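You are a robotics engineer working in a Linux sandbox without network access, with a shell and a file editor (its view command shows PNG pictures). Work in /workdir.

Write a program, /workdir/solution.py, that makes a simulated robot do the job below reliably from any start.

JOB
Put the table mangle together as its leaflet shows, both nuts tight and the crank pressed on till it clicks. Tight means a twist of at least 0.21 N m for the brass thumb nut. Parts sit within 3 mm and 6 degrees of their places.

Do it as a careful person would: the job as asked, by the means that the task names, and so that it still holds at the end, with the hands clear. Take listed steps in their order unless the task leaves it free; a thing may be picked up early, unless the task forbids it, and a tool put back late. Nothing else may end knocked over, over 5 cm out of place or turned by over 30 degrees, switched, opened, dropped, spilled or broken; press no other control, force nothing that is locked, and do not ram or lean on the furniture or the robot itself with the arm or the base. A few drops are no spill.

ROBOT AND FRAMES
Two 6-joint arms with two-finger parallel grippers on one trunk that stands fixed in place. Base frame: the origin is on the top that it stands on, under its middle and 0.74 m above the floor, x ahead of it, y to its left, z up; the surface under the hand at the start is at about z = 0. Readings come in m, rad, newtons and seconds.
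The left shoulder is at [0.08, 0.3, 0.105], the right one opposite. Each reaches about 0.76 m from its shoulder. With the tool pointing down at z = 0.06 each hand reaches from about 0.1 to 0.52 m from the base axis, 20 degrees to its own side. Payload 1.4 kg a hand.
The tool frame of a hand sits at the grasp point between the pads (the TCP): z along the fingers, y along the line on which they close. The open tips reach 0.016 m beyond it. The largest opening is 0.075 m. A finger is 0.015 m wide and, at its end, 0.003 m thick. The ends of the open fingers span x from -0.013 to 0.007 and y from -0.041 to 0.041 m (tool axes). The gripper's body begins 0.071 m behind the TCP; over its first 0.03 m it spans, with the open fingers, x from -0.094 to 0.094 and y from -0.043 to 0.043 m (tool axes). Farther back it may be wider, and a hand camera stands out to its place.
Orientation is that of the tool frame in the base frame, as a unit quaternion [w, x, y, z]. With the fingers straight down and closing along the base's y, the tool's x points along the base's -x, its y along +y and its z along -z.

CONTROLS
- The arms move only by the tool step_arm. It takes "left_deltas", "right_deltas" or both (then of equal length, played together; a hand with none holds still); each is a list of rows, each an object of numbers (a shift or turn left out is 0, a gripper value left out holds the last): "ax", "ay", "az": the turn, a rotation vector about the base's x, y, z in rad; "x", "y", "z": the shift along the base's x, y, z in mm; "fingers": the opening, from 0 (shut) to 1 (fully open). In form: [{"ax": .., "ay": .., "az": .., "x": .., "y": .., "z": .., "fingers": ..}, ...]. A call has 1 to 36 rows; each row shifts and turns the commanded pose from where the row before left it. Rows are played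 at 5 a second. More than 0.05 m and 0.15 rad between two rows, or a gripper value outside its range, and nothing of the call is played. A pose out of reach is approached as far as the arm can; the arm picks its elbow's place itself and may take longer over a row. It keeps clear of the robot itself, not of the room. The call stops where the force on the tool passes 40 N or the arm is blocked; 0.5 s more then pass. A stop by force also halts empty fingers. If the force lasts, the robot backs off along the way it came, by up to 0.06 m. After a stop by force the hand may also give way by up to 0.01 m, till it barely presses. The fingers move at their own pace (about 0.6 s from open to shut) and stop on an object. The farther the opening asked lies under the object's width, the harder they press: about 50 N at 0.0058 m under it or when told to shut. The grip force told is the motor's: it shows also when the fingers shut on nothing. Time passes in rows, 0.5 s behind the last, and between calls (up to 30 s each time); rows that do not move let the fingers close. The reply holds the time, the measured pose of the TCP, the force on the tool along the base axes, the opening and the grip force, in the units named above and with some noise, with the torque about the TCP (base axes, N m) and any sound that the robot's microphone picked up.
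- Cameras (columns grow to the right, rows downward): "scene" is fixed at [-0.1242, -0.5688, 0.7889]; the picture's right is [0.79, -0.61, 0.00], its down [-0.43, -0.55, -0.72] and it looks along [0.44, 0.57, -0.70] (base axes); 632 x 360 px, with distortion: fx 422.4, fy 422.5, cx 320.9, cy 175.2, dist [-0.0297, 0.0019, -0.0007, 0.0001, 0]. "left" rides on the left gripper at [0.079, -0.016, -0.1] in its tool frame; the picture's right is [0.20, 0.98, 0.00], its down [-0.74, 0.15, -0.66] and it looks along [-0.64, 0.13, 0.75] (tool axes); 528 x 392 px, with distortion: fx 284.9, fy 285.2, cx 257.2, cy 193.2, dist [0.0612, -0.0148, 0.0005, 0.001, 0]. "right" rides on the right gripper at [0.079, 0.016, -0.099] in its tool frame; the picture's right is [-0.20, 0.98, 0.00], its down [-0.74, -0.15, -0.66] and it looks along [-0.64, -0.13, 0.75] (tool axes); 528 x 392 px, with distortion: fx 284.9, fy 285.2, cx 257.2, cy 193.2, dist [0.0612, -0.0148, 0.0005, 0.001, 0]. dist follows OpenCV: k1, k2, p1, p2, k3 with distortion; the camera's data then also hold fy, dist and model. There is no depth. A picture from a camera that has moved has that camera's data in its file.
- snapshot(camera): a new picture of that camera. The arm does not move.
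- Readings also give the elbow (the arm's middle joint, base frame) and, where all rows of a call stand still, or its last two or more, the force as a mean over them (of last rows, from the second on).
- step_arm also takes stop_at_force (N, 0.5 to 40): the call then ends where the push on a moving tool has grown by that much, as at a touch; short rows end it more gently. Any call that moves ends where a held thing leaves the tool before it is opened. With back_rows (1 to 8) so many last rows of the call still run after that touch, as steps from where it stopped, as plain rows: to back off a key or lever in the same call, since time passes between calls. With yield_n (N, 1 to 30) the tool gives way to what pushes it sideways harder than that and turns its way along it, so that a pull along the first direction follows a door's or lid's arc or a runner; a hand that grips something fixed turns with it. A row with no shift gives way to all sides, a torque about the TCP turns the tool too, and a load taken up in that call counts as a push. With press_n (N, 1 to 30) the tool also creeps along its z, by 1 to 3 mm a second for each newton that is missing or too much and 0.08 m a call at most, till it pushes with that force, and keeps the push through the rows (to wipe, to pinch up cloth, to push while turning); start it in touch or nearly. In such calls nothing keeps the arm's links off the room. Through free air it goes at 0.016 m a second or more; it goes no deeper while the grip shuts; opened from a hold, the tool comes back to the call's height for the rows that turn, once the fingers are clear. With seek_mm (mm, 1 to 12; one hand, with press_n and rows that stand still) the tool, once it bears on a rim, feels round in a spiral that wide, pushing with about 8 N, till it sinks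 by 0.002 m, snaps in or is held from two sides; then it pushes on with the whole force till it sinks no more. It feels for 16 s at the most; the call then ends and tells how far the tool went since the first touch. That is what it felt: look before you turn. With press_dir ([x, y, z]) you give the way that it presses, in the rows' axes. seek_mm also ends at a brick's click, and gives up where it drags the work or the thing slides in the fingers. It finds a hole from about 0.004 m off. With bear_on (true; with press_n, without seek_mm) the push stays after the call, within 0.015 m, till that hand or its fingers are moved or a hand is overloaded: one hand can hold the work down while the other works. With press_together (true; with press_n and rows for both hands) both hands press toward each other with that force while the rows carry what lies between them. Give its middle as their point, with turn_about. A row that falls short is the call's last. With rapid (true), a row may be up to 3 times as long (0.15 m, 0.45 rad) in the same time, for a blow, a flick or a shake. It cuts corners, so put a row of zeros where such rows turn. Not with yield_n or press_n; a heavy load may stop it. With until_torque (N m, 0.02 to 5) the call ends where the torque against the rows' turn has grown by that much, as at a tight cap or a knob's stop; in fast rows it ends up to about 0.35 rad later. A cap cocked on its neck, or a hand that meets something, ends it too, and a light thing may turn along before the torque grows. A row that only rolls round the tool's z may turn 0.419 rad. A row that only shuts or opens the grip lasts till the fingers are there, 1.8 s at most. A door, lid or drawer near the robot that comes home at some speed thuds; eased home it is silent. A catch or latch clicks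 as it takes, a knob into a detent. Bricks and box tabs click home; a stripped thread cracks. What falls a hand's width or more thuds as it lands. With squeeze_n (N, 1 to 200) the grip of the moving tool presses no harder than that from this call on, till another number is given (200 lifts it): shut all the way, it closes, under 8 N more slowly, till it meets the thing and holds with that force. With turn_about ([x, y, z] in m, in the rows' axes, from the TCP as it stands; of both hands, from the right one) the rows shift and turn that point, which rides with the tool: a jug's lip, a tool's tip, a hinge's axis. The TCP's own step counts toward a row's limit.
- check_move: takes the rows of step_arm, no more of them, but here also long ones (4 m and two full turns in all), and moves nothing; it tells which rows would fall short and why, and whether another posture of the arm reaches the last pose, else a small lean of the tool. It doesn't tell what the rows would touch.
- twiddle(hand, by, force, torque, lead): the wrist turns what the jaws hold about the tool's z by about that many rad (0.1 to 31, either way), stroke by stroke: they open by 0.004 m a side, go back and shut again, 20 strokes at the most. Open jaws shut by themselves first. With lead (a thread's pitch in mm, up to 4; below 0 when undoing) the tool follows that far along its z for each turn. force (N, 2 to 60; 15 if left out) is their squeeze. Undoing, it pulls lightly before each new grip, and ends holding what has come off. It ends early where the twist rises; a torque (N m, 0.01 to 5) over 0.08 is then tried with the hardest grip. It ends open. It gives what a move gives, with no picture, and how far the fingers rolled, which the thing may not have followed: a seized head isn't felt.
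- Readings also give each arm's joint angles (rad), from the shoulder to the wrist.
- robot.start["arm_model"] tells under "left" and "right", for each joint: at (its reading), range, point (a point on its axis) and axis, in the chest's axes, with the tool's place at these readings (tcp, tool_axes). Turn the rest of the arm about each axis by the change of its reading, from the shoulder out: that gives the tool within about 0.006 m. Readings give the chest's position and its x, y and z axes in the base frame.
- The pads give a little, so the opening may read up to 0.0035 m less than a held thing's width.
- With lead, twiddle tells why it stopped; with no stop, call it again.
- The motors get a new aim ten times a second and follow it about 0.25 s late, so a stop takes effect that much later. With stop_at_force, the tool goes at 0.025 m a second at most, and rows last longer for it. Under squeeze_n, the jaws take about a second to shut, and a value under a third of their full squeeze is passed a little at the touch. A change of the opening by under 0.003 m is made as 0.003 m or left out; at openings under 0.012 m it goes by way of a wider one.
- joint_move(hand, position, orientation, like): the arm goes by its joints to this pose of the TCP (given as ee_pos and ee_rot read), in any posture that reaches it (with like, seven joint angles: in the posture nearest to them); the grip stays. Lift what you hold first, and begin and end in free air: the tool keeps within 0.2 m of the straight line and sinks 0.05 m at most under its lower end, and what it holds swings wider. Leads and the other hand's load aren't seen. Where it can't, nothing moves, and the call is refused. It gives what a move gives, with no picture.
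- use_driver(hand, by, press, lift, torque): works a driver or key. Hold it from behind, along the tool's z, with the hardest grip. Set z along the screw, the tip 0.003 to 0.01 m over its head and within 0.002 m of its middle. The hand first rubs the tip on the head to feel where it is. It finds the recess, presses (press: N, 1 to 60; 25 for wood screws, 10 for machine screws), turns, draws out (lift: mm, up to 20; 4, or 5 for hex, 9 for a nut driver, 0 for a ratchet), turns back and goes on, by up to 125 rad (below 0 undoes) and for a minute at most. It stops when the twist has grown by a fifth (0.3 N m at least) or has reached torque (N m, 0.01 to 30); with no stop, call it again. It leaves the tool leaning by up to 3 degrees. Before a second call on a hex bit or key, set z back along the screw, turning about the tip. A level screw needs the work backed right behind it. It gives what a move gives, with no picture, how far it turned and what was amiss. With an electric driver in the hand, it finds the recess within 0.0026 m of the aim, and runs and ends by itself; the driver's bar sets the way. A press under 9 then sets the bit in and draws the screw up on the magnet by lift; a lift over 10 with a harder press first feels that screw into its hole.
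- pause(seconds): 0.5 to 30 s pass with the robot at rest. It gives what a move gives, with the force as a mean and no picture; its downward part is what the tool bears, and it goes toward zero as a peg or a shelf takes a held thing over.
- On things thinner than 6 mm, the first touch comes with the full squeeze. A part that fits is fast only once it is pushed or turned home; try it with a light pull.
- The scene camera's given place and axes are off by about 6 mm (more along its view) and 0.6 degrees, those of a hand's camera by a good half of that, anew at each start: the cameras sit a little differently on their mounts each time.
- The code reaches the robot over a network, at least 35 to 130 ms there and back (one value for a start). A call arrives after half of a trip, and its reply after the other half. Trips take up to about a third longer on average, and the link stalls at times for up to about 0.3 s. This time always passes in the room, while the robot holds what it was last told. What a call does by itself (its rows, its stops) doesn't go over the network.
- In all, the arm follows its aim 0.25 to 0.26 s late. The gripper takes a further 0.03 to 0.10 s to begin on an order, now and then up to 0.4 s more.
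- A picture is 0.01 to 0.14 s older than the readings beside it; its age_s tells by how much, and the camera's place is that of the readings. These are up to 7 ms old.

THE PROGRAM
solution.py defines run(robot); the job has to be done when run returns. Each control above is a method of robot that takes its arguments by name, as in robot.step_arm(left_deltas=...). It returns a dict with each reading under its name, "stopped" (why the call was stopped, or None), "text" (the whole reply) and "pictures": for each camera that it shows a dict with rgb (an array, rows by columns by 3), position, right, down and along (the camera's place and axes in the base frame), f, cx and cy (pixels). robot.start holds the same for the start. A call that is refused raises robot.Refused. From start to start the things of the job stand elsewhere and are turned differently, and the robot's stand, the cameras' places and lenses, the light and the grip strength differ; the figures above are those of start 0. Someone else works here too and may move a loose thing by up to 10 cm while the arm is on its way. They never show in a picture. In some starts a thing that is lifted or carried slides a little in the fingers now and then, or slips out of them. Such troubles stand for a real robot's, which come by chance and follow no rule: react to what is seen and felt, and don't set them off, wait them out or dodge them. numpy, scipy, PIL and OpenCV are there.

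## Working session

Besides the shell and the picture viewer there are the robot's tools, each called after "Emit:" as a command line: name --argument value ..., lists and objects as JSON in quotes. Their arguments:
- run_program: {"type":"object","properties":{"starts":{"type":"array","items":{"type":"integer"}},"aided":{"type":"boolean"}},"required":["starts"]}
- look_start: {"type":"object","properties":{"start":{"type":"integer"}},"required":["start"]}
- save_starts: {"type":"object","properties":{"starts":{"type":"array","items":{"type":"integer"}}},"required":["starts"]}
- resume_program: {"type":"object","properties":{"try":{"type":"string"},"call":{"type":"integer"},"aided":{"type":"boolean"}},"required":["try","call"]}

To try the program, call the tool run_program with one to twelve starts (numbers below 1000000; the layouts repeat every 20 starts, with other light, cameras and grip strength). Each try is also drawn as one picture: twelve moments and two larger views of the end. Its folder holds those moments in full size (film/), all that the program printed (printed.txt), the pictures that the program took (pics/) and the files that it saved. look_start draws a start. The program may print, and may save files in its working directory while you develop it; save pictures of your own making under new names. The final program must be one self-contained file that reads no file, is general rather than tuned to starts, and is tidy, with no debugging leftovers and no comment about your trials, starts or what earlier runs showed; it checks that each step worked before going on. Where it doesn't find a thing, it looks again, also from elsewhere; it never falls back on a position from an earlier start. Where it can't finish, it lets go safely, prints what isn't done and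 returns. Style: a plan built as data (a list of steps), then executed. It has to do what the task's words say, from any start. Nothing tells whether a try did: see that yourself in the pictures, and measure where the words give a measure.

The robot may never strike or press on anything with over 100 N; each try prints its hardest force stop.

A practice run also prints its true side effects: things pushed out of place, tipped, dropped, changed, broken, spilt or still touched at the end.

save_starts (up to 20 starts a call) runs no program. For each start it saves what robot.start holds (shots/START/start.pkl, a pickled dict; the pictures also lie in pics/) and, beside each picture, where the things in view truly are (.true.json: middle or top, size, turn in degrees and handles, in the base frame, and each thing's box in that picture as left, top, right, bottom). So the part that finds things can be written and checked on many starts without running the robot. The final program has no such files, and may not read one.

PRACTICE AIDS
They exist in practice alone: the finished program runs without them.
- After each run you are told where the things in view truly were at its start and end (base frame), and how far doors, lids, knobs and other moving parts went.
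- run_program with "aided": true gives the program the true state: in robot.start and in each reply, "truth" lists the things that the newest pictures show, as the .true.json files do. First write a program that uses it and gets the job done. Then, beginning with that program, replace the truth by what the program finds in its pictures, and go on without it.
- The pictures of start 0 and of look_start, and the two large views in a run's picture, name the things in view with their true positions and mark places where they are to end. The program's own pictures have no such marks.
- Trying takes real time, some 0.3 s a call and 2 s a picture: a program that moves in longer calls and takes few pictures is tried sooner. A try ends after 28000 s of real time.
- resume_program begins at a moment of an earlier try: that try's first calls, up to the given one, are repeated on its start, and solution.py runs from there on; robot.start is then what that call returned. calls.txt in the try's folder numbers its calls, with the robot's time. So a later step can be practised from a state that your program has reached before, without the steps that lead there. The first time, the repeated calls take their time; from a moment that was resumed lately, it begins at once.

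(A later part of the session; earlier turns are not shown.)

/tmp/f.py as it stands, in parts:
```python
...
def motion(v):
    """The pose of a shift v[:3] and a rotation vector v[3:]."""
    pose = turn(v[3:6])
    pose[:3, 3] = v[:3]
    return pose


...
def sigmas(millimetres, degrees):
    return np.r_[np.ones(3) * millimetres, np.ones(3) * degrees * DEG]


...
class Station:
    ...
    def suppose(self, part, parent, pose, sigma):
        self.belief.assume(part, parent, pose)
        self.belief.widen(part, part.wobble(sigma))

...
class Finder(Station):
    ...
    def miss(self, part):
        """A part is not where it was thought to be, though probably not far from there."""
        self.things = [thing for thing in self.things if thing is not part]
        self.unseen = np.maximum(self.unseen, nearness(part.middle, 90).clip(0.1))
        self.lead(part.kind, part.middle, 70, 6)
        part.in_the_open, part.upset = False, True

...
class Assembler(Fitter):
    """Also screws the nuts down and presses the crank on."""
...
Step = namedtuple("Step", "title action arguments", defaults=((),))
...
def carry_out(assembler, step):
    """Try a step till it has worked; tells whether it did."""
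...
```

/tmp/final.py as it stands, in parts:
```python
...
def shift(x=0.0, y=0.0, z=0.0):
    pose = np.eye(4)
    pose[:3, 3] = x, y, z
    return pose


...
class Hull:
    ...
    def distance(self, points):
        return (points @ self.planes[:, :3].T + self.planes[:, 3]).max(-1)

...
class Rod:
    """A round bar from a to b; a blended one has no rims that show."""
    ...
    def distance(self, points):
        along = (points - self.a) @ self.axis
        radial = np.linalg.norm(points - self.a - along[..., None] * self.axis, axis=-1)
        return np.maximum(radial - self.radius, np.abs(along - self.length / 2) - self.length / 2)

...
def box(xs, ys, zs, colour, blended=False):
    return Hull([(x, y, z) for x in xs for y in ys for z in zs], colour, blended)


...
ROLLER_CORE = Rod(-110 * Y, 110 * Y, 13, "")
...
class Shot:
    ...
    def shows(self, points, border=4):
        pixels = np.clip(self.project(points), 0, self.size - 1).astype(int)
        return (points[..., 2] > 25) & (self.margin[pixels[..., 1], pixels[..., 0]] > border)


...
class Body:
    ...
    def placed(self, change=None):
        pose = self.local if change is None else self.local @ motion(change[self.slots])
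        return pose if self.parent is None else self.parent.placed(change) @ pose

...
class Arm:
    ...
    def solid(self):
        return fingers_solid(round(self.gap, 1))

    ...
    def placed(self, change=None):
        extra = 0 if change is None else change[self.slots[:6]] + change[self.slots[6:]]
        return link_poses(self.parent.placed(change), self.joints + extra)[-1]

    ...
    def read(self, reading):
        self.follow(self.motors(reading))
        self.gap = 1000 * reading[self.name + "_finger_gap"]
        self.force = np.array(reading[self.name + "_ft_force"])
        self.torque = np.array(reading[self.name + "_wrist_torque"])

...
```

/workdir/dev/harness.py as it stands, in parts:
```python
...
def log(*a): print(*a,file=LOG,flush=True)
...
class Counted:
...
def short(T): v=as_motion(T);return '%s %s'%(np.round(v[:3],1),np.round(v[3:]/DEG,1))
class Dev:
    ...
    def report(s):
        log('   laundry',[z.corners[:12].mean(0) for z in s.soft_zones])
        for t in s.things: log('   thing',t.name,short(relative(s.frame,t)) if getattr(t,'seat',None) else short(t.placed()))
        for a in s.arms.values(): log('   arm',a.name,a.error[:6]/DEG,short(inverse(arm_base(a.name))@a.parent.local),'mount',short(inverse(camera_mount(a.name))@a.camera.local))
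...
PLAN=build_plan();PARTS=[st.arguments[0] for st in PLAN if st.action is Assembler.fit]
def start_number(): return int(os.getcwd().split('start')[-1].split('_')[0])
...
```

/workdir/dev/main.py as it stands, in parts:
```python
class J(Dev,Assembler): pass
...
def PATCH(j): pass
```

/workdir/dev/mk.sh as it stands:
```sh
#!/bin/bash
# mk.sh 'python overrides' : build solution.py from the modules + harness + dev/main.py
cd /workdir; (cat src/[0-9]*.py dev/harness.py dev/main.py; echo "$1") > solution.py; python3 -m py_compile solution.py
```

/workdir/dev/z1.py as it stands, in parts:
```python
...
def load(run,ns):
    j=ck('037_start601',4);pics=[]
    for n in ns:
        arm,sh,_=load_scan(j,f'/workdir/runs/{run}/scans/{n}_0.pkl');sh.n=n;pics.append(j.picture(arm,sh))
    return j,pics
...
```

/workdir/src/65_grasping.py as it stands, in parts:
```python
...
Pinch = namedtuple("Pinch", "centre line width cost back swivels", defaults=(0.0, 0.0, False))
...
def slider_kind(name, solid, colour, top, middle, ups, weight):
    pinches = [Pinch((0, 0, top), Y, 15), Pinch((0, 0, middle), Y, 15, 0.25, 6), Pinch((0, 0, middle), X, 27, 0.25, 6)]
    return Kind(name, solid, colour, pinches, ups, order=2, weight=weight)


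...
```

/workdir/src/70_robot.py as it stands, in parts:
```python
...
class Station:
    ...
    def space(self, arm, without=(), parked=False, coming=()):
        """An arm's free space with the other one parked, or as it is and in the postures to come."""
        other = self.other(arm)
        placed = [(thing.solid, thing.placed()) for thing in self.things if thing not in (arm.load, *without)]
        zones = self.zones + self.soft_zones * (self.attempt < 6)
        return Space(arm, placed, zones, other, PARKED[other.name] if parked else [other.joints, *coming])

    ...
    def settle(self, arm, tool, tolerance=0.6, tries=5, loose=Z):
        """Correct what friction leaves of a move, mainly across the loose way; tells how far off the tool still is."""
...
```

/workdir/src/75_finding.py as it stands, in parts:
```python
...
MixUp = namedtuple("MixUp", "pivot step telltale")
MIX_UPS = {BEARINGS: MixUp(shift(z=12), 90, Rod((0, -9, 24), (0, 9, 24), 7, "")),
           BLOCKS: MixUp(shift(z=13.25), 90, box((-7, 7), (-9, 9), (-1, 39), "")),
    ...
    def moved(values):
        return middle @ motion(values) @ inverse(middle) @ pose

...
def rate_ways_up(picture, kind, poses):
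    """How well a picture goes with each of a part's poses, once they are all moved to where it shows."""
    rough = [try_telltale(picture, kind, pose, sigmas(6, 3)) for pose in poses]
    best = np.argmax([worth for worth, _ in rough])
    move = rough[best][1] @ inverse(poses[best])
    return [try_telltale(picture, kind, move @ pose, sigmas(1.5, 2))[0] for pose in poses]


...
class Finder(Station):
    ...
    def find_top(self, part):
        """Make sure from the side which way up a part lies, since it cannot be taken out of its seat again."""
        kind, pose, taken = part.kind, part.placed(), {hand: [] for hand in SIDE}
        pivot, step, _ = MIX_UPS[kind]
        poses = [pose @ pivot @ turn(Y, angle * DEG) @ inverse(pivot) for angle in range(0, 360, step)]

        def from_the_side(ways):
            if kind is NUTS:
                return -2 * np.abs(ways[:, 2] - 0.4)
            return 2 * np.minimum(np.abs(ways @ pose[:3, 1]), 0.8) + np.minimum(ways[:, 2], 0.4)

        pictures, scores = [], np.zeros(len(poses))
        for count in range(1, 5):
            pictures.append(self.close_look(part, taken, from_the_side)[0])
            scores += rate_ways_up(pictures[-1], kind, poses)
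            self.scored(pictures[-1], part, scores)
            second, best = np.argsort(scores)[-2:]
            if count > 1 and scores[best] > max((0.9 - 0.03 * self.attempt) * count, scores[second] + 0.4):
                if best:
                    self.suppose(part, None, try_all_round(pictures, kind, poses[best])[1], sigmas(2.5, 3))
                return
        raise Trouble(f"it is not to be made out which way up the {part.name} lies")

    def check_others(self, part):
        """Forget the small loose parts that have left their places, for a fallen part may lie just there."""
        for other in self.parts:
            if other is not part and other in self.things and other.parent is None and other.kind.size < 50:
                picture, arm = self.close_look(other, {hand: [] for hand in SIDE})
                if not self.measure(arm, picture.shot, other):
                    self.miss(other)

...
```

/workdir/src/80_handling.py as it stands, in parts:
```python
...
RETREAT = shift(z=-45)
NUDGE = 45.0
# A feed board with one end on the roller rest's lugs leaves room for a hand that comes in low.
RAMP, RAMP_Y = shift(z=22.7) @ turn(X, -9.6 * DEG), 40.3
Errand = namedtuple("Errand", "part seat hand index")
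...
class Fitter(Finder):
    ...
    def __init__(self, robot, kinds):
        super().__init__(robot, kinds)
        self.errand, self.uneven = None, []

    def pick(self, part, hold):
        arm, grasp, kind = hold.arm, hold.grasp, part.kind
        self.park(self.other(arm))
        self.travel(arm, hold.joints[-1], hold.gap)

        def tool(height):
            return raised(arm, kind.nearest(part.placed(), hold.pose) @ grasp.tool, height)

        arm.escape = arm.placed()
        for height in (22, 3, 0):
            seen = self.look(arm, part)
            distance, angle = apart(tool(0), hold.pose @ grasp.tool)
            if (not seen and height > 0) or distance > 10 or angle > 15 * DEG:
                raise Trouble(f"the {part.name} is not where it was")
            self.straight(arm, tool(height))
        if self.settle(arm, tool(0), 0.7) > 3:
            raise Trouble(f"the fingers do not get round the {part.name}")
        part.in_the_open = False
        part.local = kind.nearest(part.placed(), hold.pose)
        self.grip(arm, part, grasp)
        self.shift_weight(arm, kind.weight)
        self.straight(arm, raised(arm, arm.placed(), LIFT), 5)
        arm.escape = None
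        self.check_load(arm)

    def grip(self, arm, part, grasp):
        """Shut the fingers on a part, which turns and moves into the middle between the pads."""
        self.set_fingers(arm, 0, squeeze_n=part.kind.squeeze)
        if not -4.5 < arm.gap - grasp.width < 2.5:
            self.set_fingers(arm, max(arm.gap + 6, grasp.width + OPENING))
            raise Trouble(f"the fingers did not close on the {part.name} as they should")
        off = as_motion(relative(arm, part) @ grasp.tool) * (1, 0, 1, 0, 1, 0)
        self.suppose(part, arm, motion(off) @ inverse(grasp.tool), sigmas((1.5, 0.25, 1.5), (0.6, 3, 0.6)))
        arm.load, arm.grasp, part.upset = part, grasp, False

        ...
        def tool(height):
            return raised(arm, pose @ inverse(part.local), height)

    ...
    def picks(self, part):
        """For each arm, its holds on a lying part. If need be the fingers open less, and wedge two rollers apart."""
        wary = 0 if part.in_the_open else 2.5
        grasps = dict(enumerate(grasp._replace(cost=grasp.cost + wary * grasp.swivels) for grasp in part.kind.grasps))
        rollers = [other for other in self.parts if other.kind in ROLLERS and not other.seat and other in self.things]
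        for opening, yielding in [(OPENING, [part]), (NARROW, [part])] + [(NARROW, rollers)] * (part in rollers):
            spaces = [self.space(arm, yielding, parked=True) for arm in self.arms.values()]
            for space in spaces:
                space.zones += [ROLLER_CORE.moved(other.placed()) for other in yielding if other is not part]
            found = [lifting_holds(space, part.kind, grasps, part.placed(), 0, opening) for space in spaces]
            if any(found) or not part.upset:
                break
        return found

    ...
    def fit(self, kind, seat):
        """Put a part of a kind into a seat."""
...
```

```bash
cd /workdir && cat dev/main.py; sed -n 1,106p dev/harness.py | cut -c1-260; cat src/90_plan.py
```

```text
class J(Dev,Assembler): pass
def run(robot):
    j=J(Counted(robot),PARTS) if not RESUME else J.__new__(J);first=0
    if RESUME: j.robot=Counted(robot);j.restore(RESUME[0]);first=RESUME[1];PATCH(j)
    import builtins
    def say(*a): log('TROUBLE #%d'%j.robot.n,*a,'\n',traceback.format_exc(limit=-3))
    globals()['print']=lambda *a,**k:builtins.print(*a,**k) if k else say(*a)
    try:
        for k,step in enumerate(PLAN[:LAST]):
            if k<first: continue
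            j.step=k;log('STEP',k,step.title,'#%d t%.0f'%(j.robot.n,j.robot.clock))
            if not carry_out(j,step): builtins.print('FAILED',step.title);break
            j.save(str(k+1))
            if k==3: r=j.against_truth(start_number());log(r)
        else: builtins.print('DONE')
        carry_out(j,Step('withdraw',Assembler.withdraw))
    except Exception: log(traceback.format_exc());builtins.print('CRASH',traceback.format_exc(limit=-1))
    j.report()
DROPS={};RNG=np.random.default_rng(start_number());RESUME=None;LAST=99
def PATCH(j): pass

# ---- development harness ----
import pickle,os,time,json,glob,traceback,types
np.set_printoptions(precision=2,suppress=True,linewidth=170)
LOG=open('log.txt','w')
def log(*a): print(*a,file=LOG,flush=True)
exec(open('/workdir/dev/truth.py').read())
class Counted:
    def __init__(s,robot,n=0): s.robot,s.n,s.start,s.Refused,s.clock,s.last=robot,n,robot.start,robot.Refused,0,None
    def __getattr__(s,name):
        def f(**kw):
            if s.__dict__.get('inject'):
                rows=[v for k,v in kw.items() if k.endswith('deltas')][0];rows[-3]['fingers']=s.inject;s.inject=None
            r=getattr(s.robot,name)(**kw);s.n+=1;s.clock=r.get('clock',s.clock);s.last=r
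            extra=[l for l in r['text'].split('\n') if not l.startswith(('left_','right_','clock','chest','taken','left joints','right joints'))]
            if extra and name!='check_move': log('   #%d t%.0f'%(s.n,s.clock),'SAYS',extra)
            return r
        return f
def short(T): v=as_motion(T);return '%s %s'%(np.round(v[:3],1),np.round(v[3:]/DEG,1))
class Dev:
    def note(s,tag,arm,tool):
        a=arm.placed();log('  #%d t%.0f'%(s.robot.n,s.robot.clock),tag,arm.name,'off',np.round(a[:3,3]-tool[:3,3],1),np.round(Rotation.from_matrix(a[:3,:3]@tool[:3,:3].T).as_rotvec()/DEG,1),'F',arm.force,'gap %.1f W %.2f'%(arm.gap,arm.weight))
    def save_rel(s,tag,part): log('  REL',tag,part.name,short(relative(s.frame,part)))
    def pick(s,part,hold):
        super().pick(part,hold);s.fresh=True
    def nudge(s,part):
        log('  NUDGE',part.name,short(part.placed()));super().nudge(part)
    def put_down(s,arm,hold):
        log('  PUT',arm.load.name,short(hold.pose),'lean %.0f'%(apart(hold.pose,hold.pose@hold.grasp.tool@arm.load.local)[1]/DEG));super().put_down(arm,hold)
    def play(s,arm,path,*a,**k):
        if arm.load is not None and s.__dict__.get('fresh') and arm.escape is None:
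            s.fresh=False
            if len(path)>6 and DROPS.get(s.__dict__.get('step'),0)>RNG.uniform():
                DROPS[s.step]*=.2;n=min(int(RNG.integers(5,13)),len(path)-1);s.robot.inject=min(1,(arm.gap+14)/75);super().play(arm,path[:n],free=False)
                log('  INJECTED',arm.load.name,short(arm.load.placed()));s.set_fingers(arm,0);raise Dropped('injected')
        super().play(arm,path,*a,**k);q=np.atleast_2d(path)[-1];T=link_poses(arm.parent.local,q)[-1]
        log('      play #%d'%s.robot.n,arm.name[0],len(np.atleast_2d(path)),'off',np.round(arm.placed()[:3,3]-T[:3,3],1),'dq',(arm.joints-q)/DEG,'push',arm.push.astype(int),'c',arm.bias/DEG,'w',arm.band/DEG,'F',arm.force,'W %.2f'%arm.weight)
        with open('stiff.txt','a') as f: print(arm.name,*solve_joints(arm_base(arm.name),arm.aim),*arm.motors(s.robot.last),*arm.force,*arm.torque,file=f)
    def set_fingers(s,arm,gap,**k):
        n=s.robot.n;super().set_fingers(arm,gap,**k);log('      fingers #%d'%s.robot.n,arm.name[0],'to %.0f: %.1f'%(gap,arm.gap),k,s.robot.last[arm.name+'_grip_force'],'LATE'*(s.robot.n>n+1))
    def snapshot(s,arm):
        shot=super().snapshot(arm);shot.n=s.robot.n;shot.pic=s.robot.last['pictures'][arm.name];shot.pic['gains']=np.median(arm.gains,0);return shot
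    def noted(s,arm,shot,body,before,fit):
        if fit.count:
            log('    #%d'%shot.n,arm.name[0],body.name,'sup %.2f n %d'%(fit.support,fit.count),'fit',short(motion(fit.values)),'d %.0f'%np.linalg.norm(before[:3,3]))
            os.makedirs('fits',exist_ok=True)
            sid=lambda so:([k for k,v in globals().items() if v is so]+[float(2*so.pieces[0].corners[0,1]+1.6) if isinstance(so.pieces[0],Hull) else 0])[0]
            pickle.dump(dict(solid=sid(body.solid),before=before,pose=before@motion(fit.values),others=[(sid(so),T) for so,T in s.in_sight(arm,body)],sup=fit.support,camera=arm.camera.placed(),hand=arm.name),open('fits/%d_%s.pkl'%(shot.n,body.name.split()[-1])
            if not os.path.exists('fits/%d.pic'%shot.n): pickle.dump(shot.pic,open('fits/%d.pic'%shot.n,'wb'))
    def report(s):
        log('   laundry',[z.corners[:12].mean(0) for z in s.soft_zones])
        for t in s.things: log('   thing',t.name,short(relative(s.frame,t)) if getattr(t,'seat',None) else short(t.placed()))
        for a in s.arms.values(): log('   arm',a.name,a.error[:6]/DEG,short(inverse(arm_base(a.name))@a.parent.local),'mount',short(inverse(camera_mount(a.name))@a.camera.local))
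    def save(s,tag):
        names={id(v):k for k,v in globals().items() if isinstance(v,(Solid,Kind,type)) and (not isinstance(v,type) or v.__module__==Arm.__module__ or v in(Attitude,Grasp,Hold,Errand))};names.update({id(st.arguments[-1]):k for k,st in enumerate(PLAN) if st.argu
        class P(pickle.Pickler):
            def persistent_id(p,o): return 'robot' if o is s.robot else names.get(id(o))
        with open('ck_%s.pkl'%tag,'wb') as f: P(f).dump((s.robot.n,s.__dict__))
        log('CHECKPOINT',tag,'call',s.robot.n,'t %.0f'%s.robot.clock)
    def restore(s,path):
        class U(pickle.Unpickler):
            def persistent_load(u,k): return s.robot if k=='robot' else PLAN[k].arguments[-1] if isinstance(k,int) else globals()[k]
        n,d=U(open(path,'rb')).load();s.__dict__.update(d);s.robot.n=n
        for p in [s.frame,*s.parts]: p.__dict__.setdefault('upset',False)
        m=len(Ground.xs)-len(s.unseen);pad=lambda a:np.pad(a,((m,0),(0,0)),'edge')
        s.unseen=pad(s.unseen);s.leads={k:pad(v) for k,v in s.leads.items()};s.ground.bare=pad(s.ground.bare);s.ground.room=pad(s.ground.room)
        for a in s.arms.values(): a.__dict__.setdefault('gains',[])
        s.__dict__.setdefault('soft_zones',[]);s.uneven=[u[:2] for u in s.uneven];s.attempt=0;s.finds=s.finds if isinstance(s.finds,dict) else {}
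    def from_truth(s,start):
        F,parts=layout(start);s.zones=[leaflet_zone(F)];s.soft_zones=[laundry_zone([Shot(s.robot.start['pictures']['scene'],1.0)])];s.suppose(s.frame,None,F,sigmas((1,1,.05),(.02,.02,.7)));s.things=[s.frame]
        for k,T in parts:
            p=[p for p in s.parts if p.kind is k and p not in s.things][0];s.suppose(p,None,T,sigmas((2,2,1),(.3,.3,2)));s.things.append(p)
        a,b=[t.local for t in s.things[1:] if t.kind.axis[1]];R=a.copy();R[:3,3]=(a[:3,3]+b[:3,3])/2*(1,1,0);s.rest.local=R;s.things.append(s.rest)
    def strayed(s,body,fit): log('    STRAYED',body.name,'%.2f'%fit.support,short(motion(fit.values)))
    def matched(s,kind,rest,pose,full,contrast):
        if full>.4: log('       match',kind.name,rest,short(pose),'full %.2f contrast %.2f'%(full,contrast))
    def tried(s,kind,pose,support,bonus): log('       tried',kind.name,short(pose),'sup %.2f bonus %.2f'%(support,bonus))
    def picture(s,arm,shot,*a):
        if hasattr(shot,'n') and not os.path.exists('scans/%d_0.pkl'%shot.n):
            os.makedirs('scans',exist_ok=True)
            pickle.dump(dict(pic=shot.pic,hand=arm.name,camera=arm.camera.placed(),link={h:a.link for h,a in s.arms.items()},arms={h:(a.error,a.parent.local,a.camera.local,a.gap) for h,a in s.arms.items()},things=[(t.name,t.placed()) for t in s.things if t not
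        return super().picture(arm,shot,*a)
    def sightings(s,pic,*a):
        t=time.process_time();r=super().sightings(pic,*a)
        log('   SIGHT #%d'%getattr(pic.shot,'n',0),'%.1fs'%(time.process_time()-t),[(x.kind.name,'%.2f'%x.worth,tuple(int(v) for v in x.pose[:3,3])) for x in r]);return r
    def agreed_poses(s,pics,part,*a):
        t=time.process_time();r=super().agreed_poses(pics,part,*a)
        log('   AGREED',[getattr(p.shot,'n',0) for p in pics],part.name,'%.1fs'%(time.process_time()-t),[short(x) for x in r]);return r
    def against_truth(s,start):
        F,parts=layout(start);G=min((s.frame.placed(),s.frame.placed()@turn(Z,math.pi)),key=lambda T:apart(T,F)[1]);out=['frame %.0f/%.1f'%(apart(G,F)[0],apart(G,F)[1]/DEG)]
        for p in s.parts:
            if p not in s.things: out.append('MISSING '+p.name);continue
            if p.seat: continue
            P=F@inverse(G)@p.placed();e=[apart(P,p.kind.nearest(T,P)) for k,T in parts if k is p.kind]
            d,a=min(e) if e else (0,0);log('   TRUTH',p.name,'%.1f %.1f'%(d,a/DEG),short(P))
            if d>6 or a>8*DEG: out.append('%s %.0f/%.0f'%(p.name,d,a/DEG))
        return out
PLAN=build_plan();PARTS=[st.arguments[0] for st in PLAN if st.action is Assembler.fit]
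def start_number(): return int(os.getcwd().split('start')[-1].split('_')[0])
def _planned(s,cost,grasps,stops,count,poses,pick,place):
    tilt=lambda h:'held' if h.pose is None else '%.0f/%.2f'%(np.degrees(np.arccos(-(h.pose@h.grasp.tool)[2,2])),h.arm.room(h.joints).min())
    s.last_plan='%.1f %s %s w%.0f pick %s seat %s'%(cost,''.join('LR'[g//count] if k%2==0 else '~'*int(g!=grasps[k-1]) for k,g in enumerate(grasps)),[tuple(int(v) for v in poses[k][:3,3]) for k in stops],place.grasp.width,tilt(pick),tilt(place));s.last_place=p
Dev.planned=_planned

def upname(T):
    u=T[2,:3];k=np.abs(u).argmax();return '%s%s(%.0f)'%('+-'[int(u[k]<0)] if k==2 else '+','xyz'[k],np.degrees(np.arccos(min(1,abs(u[k])))))


# ----------------------------------------------------------------------------
# The plan
# ----------------------------------------------------------------------------

ATTEMPTS = 14
MISHAPS = (Trouble, ValueError, LookupError)
RIGHT, LEFT, FRONT, REAR = -1, 1, -1, 1
Step = namedtuple("Step", "title action arguments", defaults=((),))


def fitting(title, kind, seat):
    return Step("fit the " + title, Assembler.fit, (kind, seat))


def build_plan():
    """The steps in the leaflet's order."""
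    nuts, crank = {"right": nut_seat(RIGHT), "left": nut_seat(LEFT)}, crank_seat()
    return [
        Step("fold the arms back", Assembler.fold_arms),
        Step("find the frame", Assembler.find_frame),
        Step("take the measure of the arms", Assembler.calibrate_arms),
        Step("find the parts", Assembler.survey),
        fitting("right bearing", BEARINGS, bearing_seat(RIGHT)),
        fitting("left bearing", BEARINGS, bearing_seat(LEFT)),
        fitting("wooden roller", WOOD_ROLLERS, roller_seat(WOOD_Z)),
        fitting("rubber roller", RUBBER_ROLLERS, roller_seat(RUBBER_Z)),
        fitting("right pressure block", BLOCKS, block_seat(RIGHT)),
        fitting("left pressure block", BLOCKS, block_seat(LEFT)),
        fitting("right spring", SPRINGS, spring_seat(RIGHT)),
        fitting("left spring", SPRINGS, spring_seat(LEFT)),
        fitting("top beam", BEAMS, beam_seat()),
        *[fitting(side + " nut", NUTS, seat) for side, seat in nuts.items()],
        *[Step(f"tighten the {side} nut", Assembler.tighten, (seat,)) for side, seat in nuts.items()],
        fitting("front feed board", BOARDS, board_seat(FRONT)),
        fitting("rear feed board", BOARDS, board_seat(REAR)),
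        fitting("crank", CRANKS, crank),
        Step("press the crank on", Assembler.press_crank, (crank,)),
    ]


def carry_out(assembler, step):
    """Try a step till it has worked; tells whether it did."""
    dropped = None
    for attempt in range(ATTEMPTS):
        assembler.attempt = attempt
        try:
            if dropped is not None:
                assembler.recover(dropped)
            step.action(assembler, *step.arguments)
            return True
        except MISHAPS as trouble:
            print(f"{step.title}: {trouble}")
            dropped = isinstance(trouble, Dropped)
    with suppress(*MISHAPS):
        assembler.recover(dropped)
    return False


def run(robot):
    plan = build_plan()
    assembler = Assembler(robot, [step.arguments[0] for step in plan if step.action is Assembler.fit])
    while plan and carry_out(assembler, plan[0]):
        plan.pop(0)
    carry_out(assembler, Step("take the hands away", Assembler.withdraw))
    print("Not done: " + "; ".join(step.title for step in plan) if plan else "The mangle is put together.")
```

```bash
cd /workdir && grep -n "class Space" -A62 src/60_planning.py; grep -n "class Rod" -A22 src/10_geometry.py src/20_models.py | head -40; sleep 300; sort -n /tmp/z0.txt /tmp/z1.txt | sed -n '74,200p' | cut -c1-100
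```

```text
38:class Space:
39-    """The free space of one arm among placed solids, zones to keep out of and the other arm."""
40-
41-    def __init__(self, arm, placed, zones, other, other_postures):
42-        self.arm, self.zones = arm, zones
43-        points = [apply(pose, solid.surface) for solid, pose in placed]
44-        self.tree = cKDTree(np.vstack(points + [-1000 * Z]), balanced_tree=False, compact_nodes=False)
45-        centres, radii = arm_balls(other, np.atleast_2d(other_postures), other.gap)
46-        picks = (radii > 10) | (np.arange(len(radii)) % 6 == 0)
47-        bases = [apply(each.parent.local, BASE_BALLS[:, :3]) for each in (arm, other)]
48-        self.balls = np.vstack([*centres[:, picks], *bases])
49-        self.radii = np.r_[np.tile(radii[picks] + 20, len(centres)), BASE_BALLS[:, 3] + 5, BASE_BALLS[:, 3] + 14]
50-
51-    def clearance(self, joints, gap, load=None, floor=0.0):
52-        """The least room round the arm for each set of joint angles, up to FAR."""
53-        joints = np.atleast_2d(joints)
54-        centres, radii = arm_balls(self.arm, joints, gap, load)
55-        upper = len(LINK_BALLS[1])
56-        room = np.minimum(centres[..., 2] - floor, np.hypot(centres[..., 0], centres[..., 1]) - POLE_RADIUS)
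57-        for zone in self.zones:
58-            room = np.minimum(room, zone.distance(centres))
59-        for group in (radii < 15, radii >= 15):
60-            near = self.tree.query(centres[:, group], distance_upper_bound=FAR + radii[group].max())[0]
61-            room[:, group] = np.minimum(room[:, group], near)
62-        room = np.minimum(np.minimum((room - radii).min(1), leeway(self.arm, joints, gap)), FAR)
63-        picks = np.flatnonzero((radii > 10) | (np.arange(len(radii)) % 6 == 0))
64-        picks = picks[picks >= upper + len(LINK_BALLS[2])]
65-        outer = centres[:, picks]
66-        between = cdist(outer.reshape(-1, 3), self.balls).reshape(*outer.shape[:2], len(self.balls)) - self.radii
67-        own = np.linalg.norm(outer[:, :, None] - centres[:, None, :upper], axis=3) - radii[:upper] - 14
68-        return np.minimum(room, (np.minimum(between.min(2), own.min(2)) - radii[picks]).min(1))
69-
70-    def passable(self, a, b, gap, load, margins):
71-        """Is the straight way between two postures clear? Near an end its own margin will do."""
72-        span = max(np.abs(b - a) @ LEVER, 1)
73-        parts = spread(0, 1, 12 / span)
74-        eased = np.minimum(margins[0] + 0.15 * span * parts, margins[2] + 0.15 * span * (1 - parts))
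75-        needed = np.minimum(margins[1], eased)
76-        joints = a + np.outer(parts, b - a)
77-        return all((self.clearance(joints[k::5], gap, load) >= needed[k::5]).all()
78-                   for k in (2, 0, 4, 1, 3) if k < len(parts))
79-
80-    def waypoints(self, start, goal, scatter):
81-        """Random postures round two ends and between them, mostly higher up."""
82-        parts = np.clip(DICE.uniform(-0.15, 1.15, (700, 1)), 0, 1)
83-        lifts = DICE.uniform(0, 0.7, parts.shape) * (0, -0.7, 0, -0.6, 0, 0)
84-        strays = scatter * DICE.normal(size=(len(parts), 6)) * (0.5, 1, 1, 1, 1, 1)
85-        ways = [start + parts * (goal - start) + lifts + strays]
86-        for tool in link_poses(self.arm.parent.local, np.array([start, goal]))[-1]:
87-            steps = [30 * Z, 60 * Z, 100 * Z, *DICE.normal(40 * Z, 45, (50, 3))]
88-            ways.append(self.arm.solve(np.array([shift(*step) @ tool for step in steps])))
89-        ways = np.vstack(ways)
90-        return ways[self.arm.room(ways) > 0.04]
91-
92-    def route(self, start, goal, gap, load, margin):
93-        """Postures to pass through on a clear way, or None."""
94-        first, last = np.minimum(self.clearance(np.array([start, goal]), gap, load) - 1, margin)
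95-        if self.passable(start, goal, gap, load, (first, margin, last)):
96-            return [goal]
97-        ways = self.waypoints(start, goal, DICE.uniform(0.2, 0.4))
98-        rooms = np.concatenate([self.clearance(batch, gap, load) for batch in np.array_split(ways, 8)])
99-        ways, rooms = np.vstack([start, goal, ways[rooms > margin + 2]]), np.r_[FAR, FAR, rooms[rooms > margin + 2]]
100-
src/10_geometry.py:159:class Rod:
src/10_geometry.py-160-    """A round bar from a to b; a blended one has no rims that show."""
src/10_geometry.py-161-
src/10_geometry.py-162-    def __init__(self, a, b, radius, colour, blended=False):
src/10_geometry.py-163-        self.a, self.b = np.array(a, float), np.array(b, float)
src/10_geometry.py-164-        self.radius, self.colour, self.blended = radius, colour, blended
src/10_geometry.py-165-        self.length = np.linalg.norm(self.b - self.a)
src/10_geometry.py-166-        self.axis = (self.b - self.a) / self.length
src/10_geometry.py-167-        u, v = across(self.axis)
src/10_geometry.py-168-        self.corners = np.array([end + radius * (i * u + j * v) for end in (self.a, self.b)
src/10_geometry.py-169-                                 for i in (-1, 1) for j in (-1, 1)])
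src/10_geometry.py-170-
src/10_geometry.py-171-    def moved(self, pose):
src/10_geometry.py-172-        return Rod(apply(pose, self.a), apply(pose, self.b), self.radius, self.colour, self.blended)
src/10_geometry.py-173-
src/10_geometry.py-174-    def distance(self, points):
src/10_geometry.py-175-        along = (points - self.a) @ self.axis
src/10_geometry.py-176-        radial = np.linalg.norm(points - self.a - along[..., None] * self.axis, axis=-1)
src/10_geometry.py-177-        return np.maximum(radial - self.radius, np.abs(along - self.length / 2) - self.length / 2)
src/10_geometry.py-178-
src/10_geometry.py-179-    def entry(self, eye, rays):
src/10_geometry.py-180-        start, rate = (eye - self.a) @ self.axis, rays @ self.axis
src/10_geometry.py-181-        offset, flat = eye - self.a - start * self.axis, rays - np.outer(rate, self.axis)
73 039_start610 375 4 beari old 2 0.57/0.08  new 0 0.51/0.01 DIFF
74 039_start610 414 4 beari old 0 0.52/0.19  new 0 0.53/0.79 
75 039_start610 428 2 beari old 0 1.36/1.24  new 0 1.37/1.63 
76 039_start610 474 2 beari old 0 1.29/1.02  new 0 1.31/1.48 
77 039_start610 499 2 beari old 0 1.15/0.55  new 0 1.08/1.16 
78 039_start610 534 2 beari old 0 1.13/1.20  new 0 1.03/1.10 
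79 039_start610 573 2 beari old 0 1.06/1.31  new 0 1.21/1.64 
80 039_start610 601 2 beari old 0 1.23/1.29  new 0 1.09/1.21 
81 039_start611 115 2 beari old 0 1.40/1.67  new 0 1.46/1.84 
82 039_start611 208 2 beari old 0 1.13/1.06  new 0 1.29/1.50 
83 039_start611 265 2 beari old 0 1.59/1.72  new 0 1.61/1.93 
84 039_start611 406 2 beari old 2 1.72/1.41  new 2 1.68/2.02 
85 039_start611 485 2 beari old 0 1.39/0.94  new 0 1.30/1.26 
86 039_start611 539 2 beari old 0 1.31/1.38  new 0 1.30/1.46 
87 039_start611 671 2 nut old 1 1.38/1.51  new 1 1.38/1.51 
88 039_start611 702 2 nut old 0 1.12/0.58  new 0 1.12/0.58 
89 039_start613 82 2 beari old 0 1.25/1.17  new 0 1.25/1.31 
90 039_start613 159 2 beari old 0 1.30/1.34  new 0 1.31/1.48 
91 039_start613 190 2 beari old 0 1.34/1.45  new 0 1.35/1.53 
92 039_start613 218 2 beari old 0 1.43/1.58  new 0 1.35/1.51 
93 039_start613 245 2 beari old 0 1.17/1.12  new 0 1.12/1.02 
94 039_start613 282 2 beari old 0 1.26/1.11  new 0 1.29/1.34 
95 039_start613 377 2 nut old 0 1.56/2.10  new 0 1.56/2.10 
96 039_start613 408 2 nut old 1 1.42/1.68  new 1 1.42/1.68 
97 039_start613 440 2 nut old 1 1.47/1.37  new 1 1.47/1.37 
98 039_start613 467 2 nut old 0 0.85/0.50  new 0 0.85/0.50 
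99 039_start613 522 2 nut old 1 1.36/1.25  new 1 1.36/1.25 
100 039_start613 557 2 nut old 0 1.55/1.90  new 0 1.55/1.90 
101 039_start613 612 2 nut old 1 1.37/0.98  new 1 1.37/0.98 
102 039_start613 639 2 nut old 1 1.51/1.36  new 1 1.51/1.36 
103 039_start613 666 2 nut old 1 1.45/1.20  new 1 1.45/1.20 
104 039_start613 686 2 nut old 0 1.05/1.30  new 0 1.09/1.34 
105 039_start613 713 2 nut old 1 1.41/1.11  new 1 1.41/1.11 
106 039_start613 739 2 nut old 1 1.46/1.06  new 1 1.46/1.06 
107 039_start613 767 2 nut old 1 1.38/1.05  new 1 1.38/1.05 
108 039_start615 154 2 beari old 0 1.39/0.85  new 0 1.36/1.33 
109 039_start615 183 2 beari old 0 1.35/1.36  new 0 1.28/1.52 
110 039_start615 243 2 beari old 0 1.69/2.08  new 0 1.67/2.15 
111 039_start615 369 2 nut old 0 1.31/1.86  new 0 1.19/1.62 
112 039_start616 105 2 beari old 0 1.04/0.81  new 0 0.91/0.67 
113 039_start616 161 2 beari old 0 1.51/1.35  new 0 1.55/2.03 
114 039_start616 188 2 beari old 0 1.24/1.49  new 0 1.34/1.68 
115 039_start616 207 2 beari old 0 1.41/1.90  new 0 1.45/2.01 
```

```bash
cd /workdir && cp -r src dev/src_040 && python3 - <<'E'
def sub(f,a,b):
    s=open(f).read();assert s.count(a)==1,(f,a,s.count(a));open(f,'w').write(s.replace(a,b))
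F='src/75_finding.py'
sub(F,'''MixUp(shift(z=12), 90, Rod((0, -9, 24), (0, 9, 24), 7, ""))''','''MixUp(shift(z=12), 90, box((-7, 7), (-9, 9), (16, 23), ""))''')
sub(F,'''    """How well a picture goes with each of a part's poses, once they are all moved to where it shows."""
''','''    """How well a picture goes with each of a fallen part's poses; its small neighbours may have been pushed aside."""
    picture = picture._replace(others=[(solid, pose) for solid, pose in picture.others if solid.extents.max() > 50])
''')
sub(F,'(0.9 - 0.03 * self.attempt)','(0.85 - 0.03 * self.attempt)')
sub(F,'''        """Forget the small loose parts that have left their places, for a fallen part may lie just there."""
        for other in self.parts:
            if other is not part and other in self.things and other.parent is None and other.kind.size < 50:
''','''        """Forget the loose parts that have left their places, for a missing part may lie just there."""
        for other in self.parts:
            loose = other is not part and other in self.things and other.parent is None
            if loose and (other.kind.size < 100 or other.distance(part.middle) < 100):
''')
H='src/80_handling.py'
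sub(H,'''NUDGE = 45.0
''','''NUDGE = 45.0
SNAG = Rod((0, -30, 13), (0, 30, 13), 2, "")
''')
sub(H,'self.errand, self.uneven = None, []','self.errand, self.uneven, self.snags = None, [], []')
sub(H,'''        if self.settle(arm, tool(0), 0.7) > 3:
''','''        if self.settle(arm, tool(0), 0.7) > 3:
            self.note_snag(arm, part)
''')
sub(H,'''    def grip(self, arm, part, grasp):
''','''    def note_snag(self, arm, part):
        """The fingertips have met something unknown beside a part, such as a tray's rim."""
        if part.upset and part.kind.size < 100:
            self.snags.append(SNAG.moved(arm.placed()))

    def grip(self, arm, part, grasp):
''')
sub(H,'''        if not -4.5 < arm.gap - grasp.width < 2.5:
''','''        if not -4.5 < arm.gap - grasp.width < 1 + part.kind.size / 150:
            if 0 < arm.gap - grasp.width < 6:
                self.note_snag(arm, part)
''')
sub(H,'''                space.zones += [ROLLER_CORE.moved(other.placed()) for other in yielding if other is not part]
''','''                space.zones += [ROLLER_CORE.moved(other.placed()) for other in yielding if other is not part]
                space.zones += self.snags if part.upset else []
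''')
G='src/65_grasping.py'
sub(G,'''    pinches = [Pinch((0, 0, top), Y, 15), Pinch((0, 0, middle), Y, 15, 0.25, 6), Pinch((0, 0, middle), X, 27, 0.25, 6)]
''','''    pinches = [Pinch((0, 0, top), Y, 15), Pinch((0, 0, middle), Y, 15, 0.25, 6), Pinch((0, 0, middle), X, 27, 0.25, 6),
               Pinch((0, 0, middle), Y, 15, 1.2, 11)]
''')
E
grep -n "def space" -A12 src/70_robot.py; cat dev/final.py; grep -c "do not get round" runs/03[3-9]*/log.txt runs/03[45]*/printed.txt | grep -v ":0"; grep -n "did not close\|^STEP\|TOSS\|INJ" runs/039_start610/log.txt | grep -v "raise\|run_path" | tail -30 | cut -c1-130; sort -n /tmp/z0.txt /tmp/z1.txt | sed -n '117,200p' | cut -c1-100
```

```text
37:    def space(self, arm, without=(), parked=False, coming=()):
38-        """An arm's free space with the other one parked, or as it is and in the postures to come."""
39-        other = self.other(arm)
40-        placed = [(thing.solid, thing.placed()) for thing in self.things if thing not in (arm.load, *without)]
41-        zones = self.zones + self.soft_zones * (self.attempt < 6)
42-        return Space(arm, placed, zones, other, PARKED[other.name] if parked else [other.joints, *coming])
43-
44-    def call(self, control, **arguments):
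45-        reply = getattr(self.robot, control)(**arguments)
46-        for arm in self.arms.values():
47-            arm.read(reply)
48-        self.clicks += "click" in reply["text"] or "snap" in reply["text"]
49-        return reply
# builds the self-contained solution.py: the modules without the development hooks
import glob,re,sys
s=''.join(open(f).read() for f in sorted(glob.glob('/workdir/src/[0-9]*.py')))
s=re.sub(r'(?m)^ *(for [^\n]*: )?self\.(note|noted|planned|save_rel|strayed|matched|tried|scored)\(.*\n','',s)
out=sys.argv[1] if sys.argv[1:] else '/workdir/solution.py'
open(out,'w').write(s);compile(s,out,'exec');print(len(s.split('\n')),'lines')
runs/037_start605/log.txt:6
runs/037_start614/log.txt:3
runs/039_start610/log.txt:3
runs/039_start611/log.txt:3
runs/039_start613/log.txt:21
runs/039_start616/log.txt:6
runs/039_start617/log.txt:9
runs/035_start618/printed.txt:2
1:STEP 0 fold the arms back #0 t0
16:STEP 1 find the frame #15 t17
22:STEP 2 take the measure of the arms #17 t23
45:STEP 3 find the parts #39 t89
287:STEP 4 fit the right bearing #73 t192
321:  INJECTED bearing [ 359.5 -193.6  239. ] [-14.8  -8.1 165.5]
367:  INJECTED bearing [ 235.3 -375.6   87.6] [  30.8   -2.1 -172.3]
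598:STEP 5 fit the left bearing #162 t367
771:  INJECTED bearing [ 338.8 -169.6   75.1] [ 86.6  -0.2 -30.5]
1428:  INJECTED bearing [ 411.1 -107.3  207.9] [-82.5 -74.4  57.8]
1613:TROUBLE #281 fit the left bearing: the fingers did not close on the bearing as they should 
1761:TROUBLE #306 fit the left bearing: the fingers did not close on the bearing as they should 
1915:TROUBLE #334 fit the left bearing: the fingers did not close on the bearing as they should 
2068:TROUBLE #364 fit the left bearing: the fingers did not close on the bearing as they should 
2809:TROUBLE #446 fit the left bearing: the fingers did not close on the bearing as they should 
3281:TROUBLE #486 fit the left bearing: the fingers did not close on the bearing as they should 
3431:TROUBLE #513 fit the left bearing: the fingers did not close on the bearing as they should 
3721:TROUBLE #551 fit the left bearing: the fingers did not close on the bearing as they should 
4167:TROUBLE #619 fit the left bearing: the fingers did not close on the bearing as they should 
116 039_start616 246 2 beari old 0 1.56/1.43  new 0 1.58/2.00 
117 039_start616 276 2 beari old 0 1.15/1.22  new 0 1.06/1.10 
119 039_start616 443 2 nut old 0 1.36/1.58  new 0 1.36/1.58 
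121 039_start616 533 2 nut old 1 1.54/1.78  new 1 1.54/1.78 
```

```bash
cd /workdir && sed -i 's/note_snag/mark_snag/' src/80_handling.py && cat > dev/again.py <<'E'
# resume with a fresh mind: SEATED steps are taken as done, then the TODO steps run; HINT = where the upset part lies
J.save=lambda s,tag:None
J.noted=lambda s,arm,shot,body,before,fit:log('    #%d'%shot.n,arm.name[0],body.name,'sup %.2f n %d'%(fit.support,fit.count),'fit',short(motion(fit.values)))
def run(robot):
    import builtins
    c=Counted(robot);first=pickle.load(open('/workdir/shots/%d/start.pkl'%start_number(),'rb'))
    c.start={**first,**robot.pause(seconds=.5),'pictures':first['pictures']}
    j=J(c,PARTS)
    def say(*a): log('TROUBLE #%d'%j.robot.n,*a)
    globals()['print']=lambda *a,**k:builtins.print(*a,**k) if k else say(*a)
    for k in [0,1,2,3,*TODO]:
        if k==3:
            for kind,seat in [PLAN[n].arguments for n in SEATED]:
                p=next(p for p in j.parts if p.kind is kind and not p.seat);j.suppose(p,j.frame,seat.pose,sigmas(.7,1));p.seat=seat;j.things.append(p)
        if k==TODO[0]: PATCH(j)
        j.step=k;log('STEP',k,PLAN[k].title,'#%d t%.0f'%(j.robot.n,j.robot.clock))
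        if not carry_out(j,PLAN[k]): builtins.print('FAILED',PLAN[k].title);break
    else: builtins.print('DONE')
    carry_out(j,Step('withdraw',Assembler.withdraw));j.report()
def fallen(j,kind,at):
    p=next(p for p in j.parts if p.kind is kind and not p.seat);j.suppose(p,None,shift(*at),sigmas(20,20));j.miss(p)
E
grep -n "robot.start" src/*.py; ls shots | tr '\n' ' '; dev/mk.sh "$(cat dev/again.py)
SEATED=[4,5,6,7,8];TODO=[9]
def PATCH(j): fallen(j,BLOCKS,(388,-295,10))"; sed -n '324,331p' runs/040_start601/calls.txt
```

```text
src/70_robot.py:30:        self.arms = {hand: Arm(hand, self.belief, robot.start) for hand in SIDE}
src/75_finding.py:177:        self.ground = Ground(Shot(robot.start["pictures"]["scene"], 1.0))
src/75_finding.py:410:        replies = (self.robot.start, self.robot.snapshot(camera="scene"))
0 1 10 11 12 13 14 15 16 17 18 19 2 3 4 5 6 7 8 9 324 562.5 s step_arm
325 562.5 s snapshot
326 563.0 s snapshot
327 569.7 s step_arm
328 576.2 s step_arm
329 577.5 s step_arm
330 577.6 s snapshot
331 594.1 s step_arm
```

Emit:
save_starts --starts '[601,610,618]'

```text
shots/601: start.pkl, pics/000_scene.true.json, pics/000_right.true.json, pics/000_left.true.json
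shots/610: start.pkl, pics/000_scene.true.json, pics/000_right.true.json, pics/000_left.true.json
shots/618: start.pkl, pics/000_scene.true.json, pics/000_right.true.json, pics/000_left.true.json
```

Emit:
resume_program --try "040_start601" --call 326

```text
start 601: the program ran to its end; ended at 2534 s after 699 calls; force stops 0; side effects: none; picture: runs/042_start601/film.png
truly, at the start (base frame, m): mangle frame middle [0.453, -0.021, 0.091], turned -90.0 degrees; bronze bearing middle [0.248, -0.354, 0.016], turned -90.0 degrees; pressure block middle [0.306, -0.354, 0.023], turned -90.0 degrees; coil spring middle [0.36, -0.354, 0.017], turned -90.0 degrees; bronze bearing middle [0.223, -0.489, 0.012], turned -123.0 degrees; pressure block middle [0.306, -0.426, 0.023], turned -90.0 degrees; coil spring middle [0.36, -0.426, 0.017], turned -90.0 degrees; wooden roller middle [0.219, -0.065, 0.032], turned 14.0 degrees; rubber roller middle [0.295, -0.057, 0.032], turned 14.0 degrees; feed board middle [0.362, 0.282, 0.015], turned -3.0 degrees; feed board middle [0.357, 0.202, 0.015], turned -3.0 degrees; top beam middle [0.367, 0.373, 0.02], turned -3.0 degrees; brass thumb nut middle [0.412, -0.354, 0.012], turned -90.0 degrees; brass thumb nut middle [0.412, -0.426, 0.012], turned -90.0 degrees; mangle crank middle [0.48, -0.39, 0.015], turned -1.0 degrees; long parts tray middle [0.362, 0.292, 0.006], turned -93.0 degrees
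truly, at the end (base frame, m): mangle frame middle [0.453, -0.021, 0.091], turned -90.0 degrees; pressure block middle [0.406, -0.297, 0.014], turned -93.0 degrees; coil spring middle [0.358, -0.354, 0.017], turned -90.0 degrees; bronze bearing middle [0.454, 0.103, 0.046], turned 90.0 degrees; pressure block middle [0.452, -0.145, 0.121], turned -91.0 degrees; coil spring middle [0.358, -0.426, 0.017], turned -90.0 degrees; wooden roller middle [0.453, -0.022, 0.058], turned 0.0 degrees; rubber roller middle [0.454, -0.033, 0.102], turned 0.0 degrees; feed board middle [0.362, 0.282, 0.015], turned -3.0 degrees; feed board middle [0.357, 0.202, 0.015], turned -3.0 degrees; top beam middle [0.367, 0.373, 0.02], turned -3.0 degrees; brass thumb nut middle [0.41, -0.354, 0.012], turned -90.0 degrees; brass thumb nut middle [0.41, -0.426, 0.012], turned -90.0 degrees; mangle crank middle [0.479, -0.39, 0.015], turned -1.0 degrees
FAILED take the measure of the arms
```

```bash
cd /workdir; sort -n /tmp/z0.txt /tmp/z1.txt | sed -n '119,200p' | cut -c1-100; grep -v "play #" runs/042_start601/log.txt | head -50 | cut -c1-150; grep -n "def calibrate_arms" -A32 src/*.py | cut -d- -f3- | cut -c1-130
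```

```text
118 039_start616 345 2 beari old 2 1.53/1.31  new 2 1.56/1.88 
119 039_start616 443 2 nut old 0 1.36/1.58  new 0 1.36/1.58 
120 039_start616 473 2 nut old 0 1.19/1.33  new 0 1.25/1.42 
121 039_start616 533 2 nut old 1 1.54/1.78  new 1 1.54/1.78 
122 039_start616 565 2 nut old 0 1.42/1.82  new 0 1.42/1.82 
123 039_start617 146 2 beari old 0 1.51/1.32  new 0 1.38/1.54 
124 039_start617 177 2 beari old 0 1.29/1.29  new 0 1.17/1.28 
125 039_start617 209 2 beari old 0 1.34/1.42  new 0 1.19/1.29 
126 039_start617 245 2 beari old 0 1.53/1.56  new 0 1.31/1.34 
127 039_start617 371 2 nut old 0 1.52/1.78  new 0 1.52/1.78 
128 039_start617 407 2 nut old 0 1.39/1.93  new 0 1.39/1.93 
129 039_start617 434 2 nut old 0 1.35/1.87  new 0 1.35/1.87 
130 040_start601 338 2 press old 0 1.30/1.16  new 0 1.31/1.16 
131 040_start601 362 2 press old 0 1.27/1.08  new 0 1.27/1.08 
132 040_start601 394 2 press old 0 1.13/0.91  new 0 1.13/0.91 
133 040_start601 413 2 press old 0 1.18/0.89  new 0 1.18/0.89 
134 040_start601 612 2 nut old 0 1.58/1.94  new 0 1.58/1.94 
135 040_start602 342 2 press old 0 1.77/1.84  new 0 1.77/1.84 
136 040_start602 375 2 press old 0 1.45/1.31  new 0 1.45/1.31 
137 040_start602 411 4 press old 0 0.64/1.49  new 0 0.64/1.49 
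138 040_start602 426 4 press old 0 0.87/1.36  new 0 0.87/1.36 
139 040_start602 744 2 nut old 0 1.54/1.96  new 0 1.54/1.96 
140 040_start608 160 2 beari old 2 1.42/1.52  new 2 1.42/1.63 
141 040_start608 195 2 beari old 0 1.32/1.61  new 0 1.35/1.67 
142 040_start608 222 4 beari old 0 0.93/1.63  new 0 0.93/2.08 
143 040_start608 257 2 beari old 0 1.31/1.45  new 0 1.38/1.64 
144 040_start608 289 2 beari old 2 1.44/1.59  new 2 1.45/1.70 
145 040_start608 337 2 beari old 0 1.45/1.66  new 0 1.39/1.65 
146 040_start608 379 2 beari old 0 1.37/1.52  new 0 1.34/1.52 
147 040_start608 598 2 press old 0 1.08/0.75  new 0 1.12/0.73 
148 040_start608 685 2 press old 1 1.42/1.04  new 1 1.42/1.04 
149 040_start608 722 2 press old 0 1.14/0.89  new 0 1.14/0.89 
150 040_start608 981 2 nut old 0 1.57/2.08  new 0 1.57/2.08 
151 040_start618 156 4 beari old 2 0.97/0.79  new 0 1.19/2.28 DIFF
STEP 0 fold the arms back #0 t0
      fingers #1 l to 25: 24.6 {} 0.1 
    #2 l left sup 0.65 n 173 fit [ 7.7  2.3 -7.9] [ 0.6  0.1 -0.3]
      fingers #3 l to 50: 49.6 {} 0.0 
    #4 l left sup 0.79 n 174 fit [-0.6  0.1  0.6] [0.3 0.1 0. ]
      fingers #5 l to 75: 74.6 {} 0.0 
    #6 l left sup 0.85 n 172 fit [-0.7  0.2  0.8] [ 0.1 -0.1  0. ]
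      fingers #8 r to 25: 25.4 {} 0.0 
    #9 r right sup 0.70 n 191 fit [ 4.2 -3.2 -3.3] [ 0.1 -0.1  0.5]
      fingers #10 r to 50: 50.4 {} 0.0 
    #11 r right sup 0.73 n 171 fit [-0.2 -0.1 -0. ] [-0.1 -0.2 -0.3]
      fingers #12 r to 75: 75.0 {} 0.0 
    #13 r right sup 0.73 n 172 fit [-0.3 -0.1  0.4] [-0.1 -0.1 -0.1]
STEP 1 find the frame #14 t578
       match frame 0 [427.6 -41.    0. ] [  0.    0.  163.8] full 0.61 contrast 0.35
       tried frame [429.6 -26.7   0. ] [  0.    0.  161.3] sup 0.16 bonus 0.23
   SIGHT #16 0.2s []
       match frame 0 [414.8   2.7   0. ] [  0.    0.  151.1] full 0.65 contrast 0.37
       tried frame [418.8   8.9   0. ] [  0.    0.  147.3] sup 0.09 bonus 0.25
   SIGHT #20 0.1s []
       match frame 0 [411.5  77.6   0. ] [  0.    0.  -22.8] full 0.61 contrast 0.34
       tried frame [407.7  77.3   0. ] [  0.    0.  -22.3] sup 0.09 bonus 0.23
   SIGHT #24 0.1s []
       match frame 0 [ 515.6 -117.5    0. ] [ 0.   0.  35.9] full 0.46 contrast 0.26
   SIGHT #27 0.0s []
       match frame 0 [423.9  -5.8   0. ] [  0.   0. 173.] full 0.58 contrast 0.30
       match frame 0 [431.6 394.3   0. ] [  0.   0. -90.] full 0.47 contrast 0.19
       tried frame [441.7   0.7   0. ] [  0.    0.  179.9] sup 0.41 bonus 0.21
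   SIGHT #33 0.1s []
       match frame 0 [440.7 458.    0. ] [  0.    0.  -75.6] full 0.57 contrast 0.33
       match frame 0 [426.  -53.5   0. ] [  -0.    -0.  -174.3] full 0.63 contrast 0.24
       tried frame [445.4 465.    0. ] [  0.   0. -76.] sup 0.09 bonus 0.23
       tried frame [420.1 -42.6   0. ] [  -0.    -0.  -179.5] sup 0.16 bonus 0.18
   SIGHT #37 0.2s []
       match frame 0 [455.6 -11.3   0. ] [ 0.   0.  -1.2] full 0.50 contrast 0.22
       tried frame [470.3  -0.8   0. ] [ 0.   0.  -0.9] sup 0.20 bonus 0.17
   SIGHT #39 0.1s []
       match frame 0 [459.9 -12.2   0. ] [  0.    0.  177.2] full 0.55 contrast 0.29
       match frame 0 [341.6 408.3   0. ] [ 0.   0.  60.9] full 0.45 contrast 0.18
       tried frame [477.7 -21.8   0. ] [  -0.    -0.  -179.3] sup 0.36 bonus 0.20
   SIGHT #43 0.1s []
       match frame 0 [442.4 -21.6   0. ] [  0.    0.  -14.3] full 0.52 contrast 0.27
       tried frame [449.9 -29.4   0. ] [  0.    0.  -10.7] sup 0.12 bonus 0.19
   SIGHT #47 0.1s []
       match frame 0 [381.2 351.9   0. ] [  0.    0.  -89.7] full 0.54 contrast 0.27
       tried frame [379.5 349.8   0. ] [ -0.   -0.  -90.8] sup 0.10 bonus 0.20
   SIGHT #51 0.1s []
       match frame 0 [ 425.3 -108.2    0. ] [  -0.    -0.  -170.5] full 0.57 contrast 0.26
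       tried frame [ 417.5 -119.9    0. ] [  -0.    -0.  -171.4] sup 0.07 bonus 0.19
   SIGHT #54 0.1s []
src/70_robot.py:232:    def calibrate_arms(self):
        """Find each arm's errors from the frame, seen with the wrist in unlike postures."""
        for arm in self.arms.values():
            self.park(self.other(arm))
            taken, good = [arm.joints], 0
            while good < 5:
                good += self.inspect(arm, self.frame, taken)
                taken.append(arm.joints)
                if len(taken) > 12:
                    raise Trouble("the frame cannot be made out")
```

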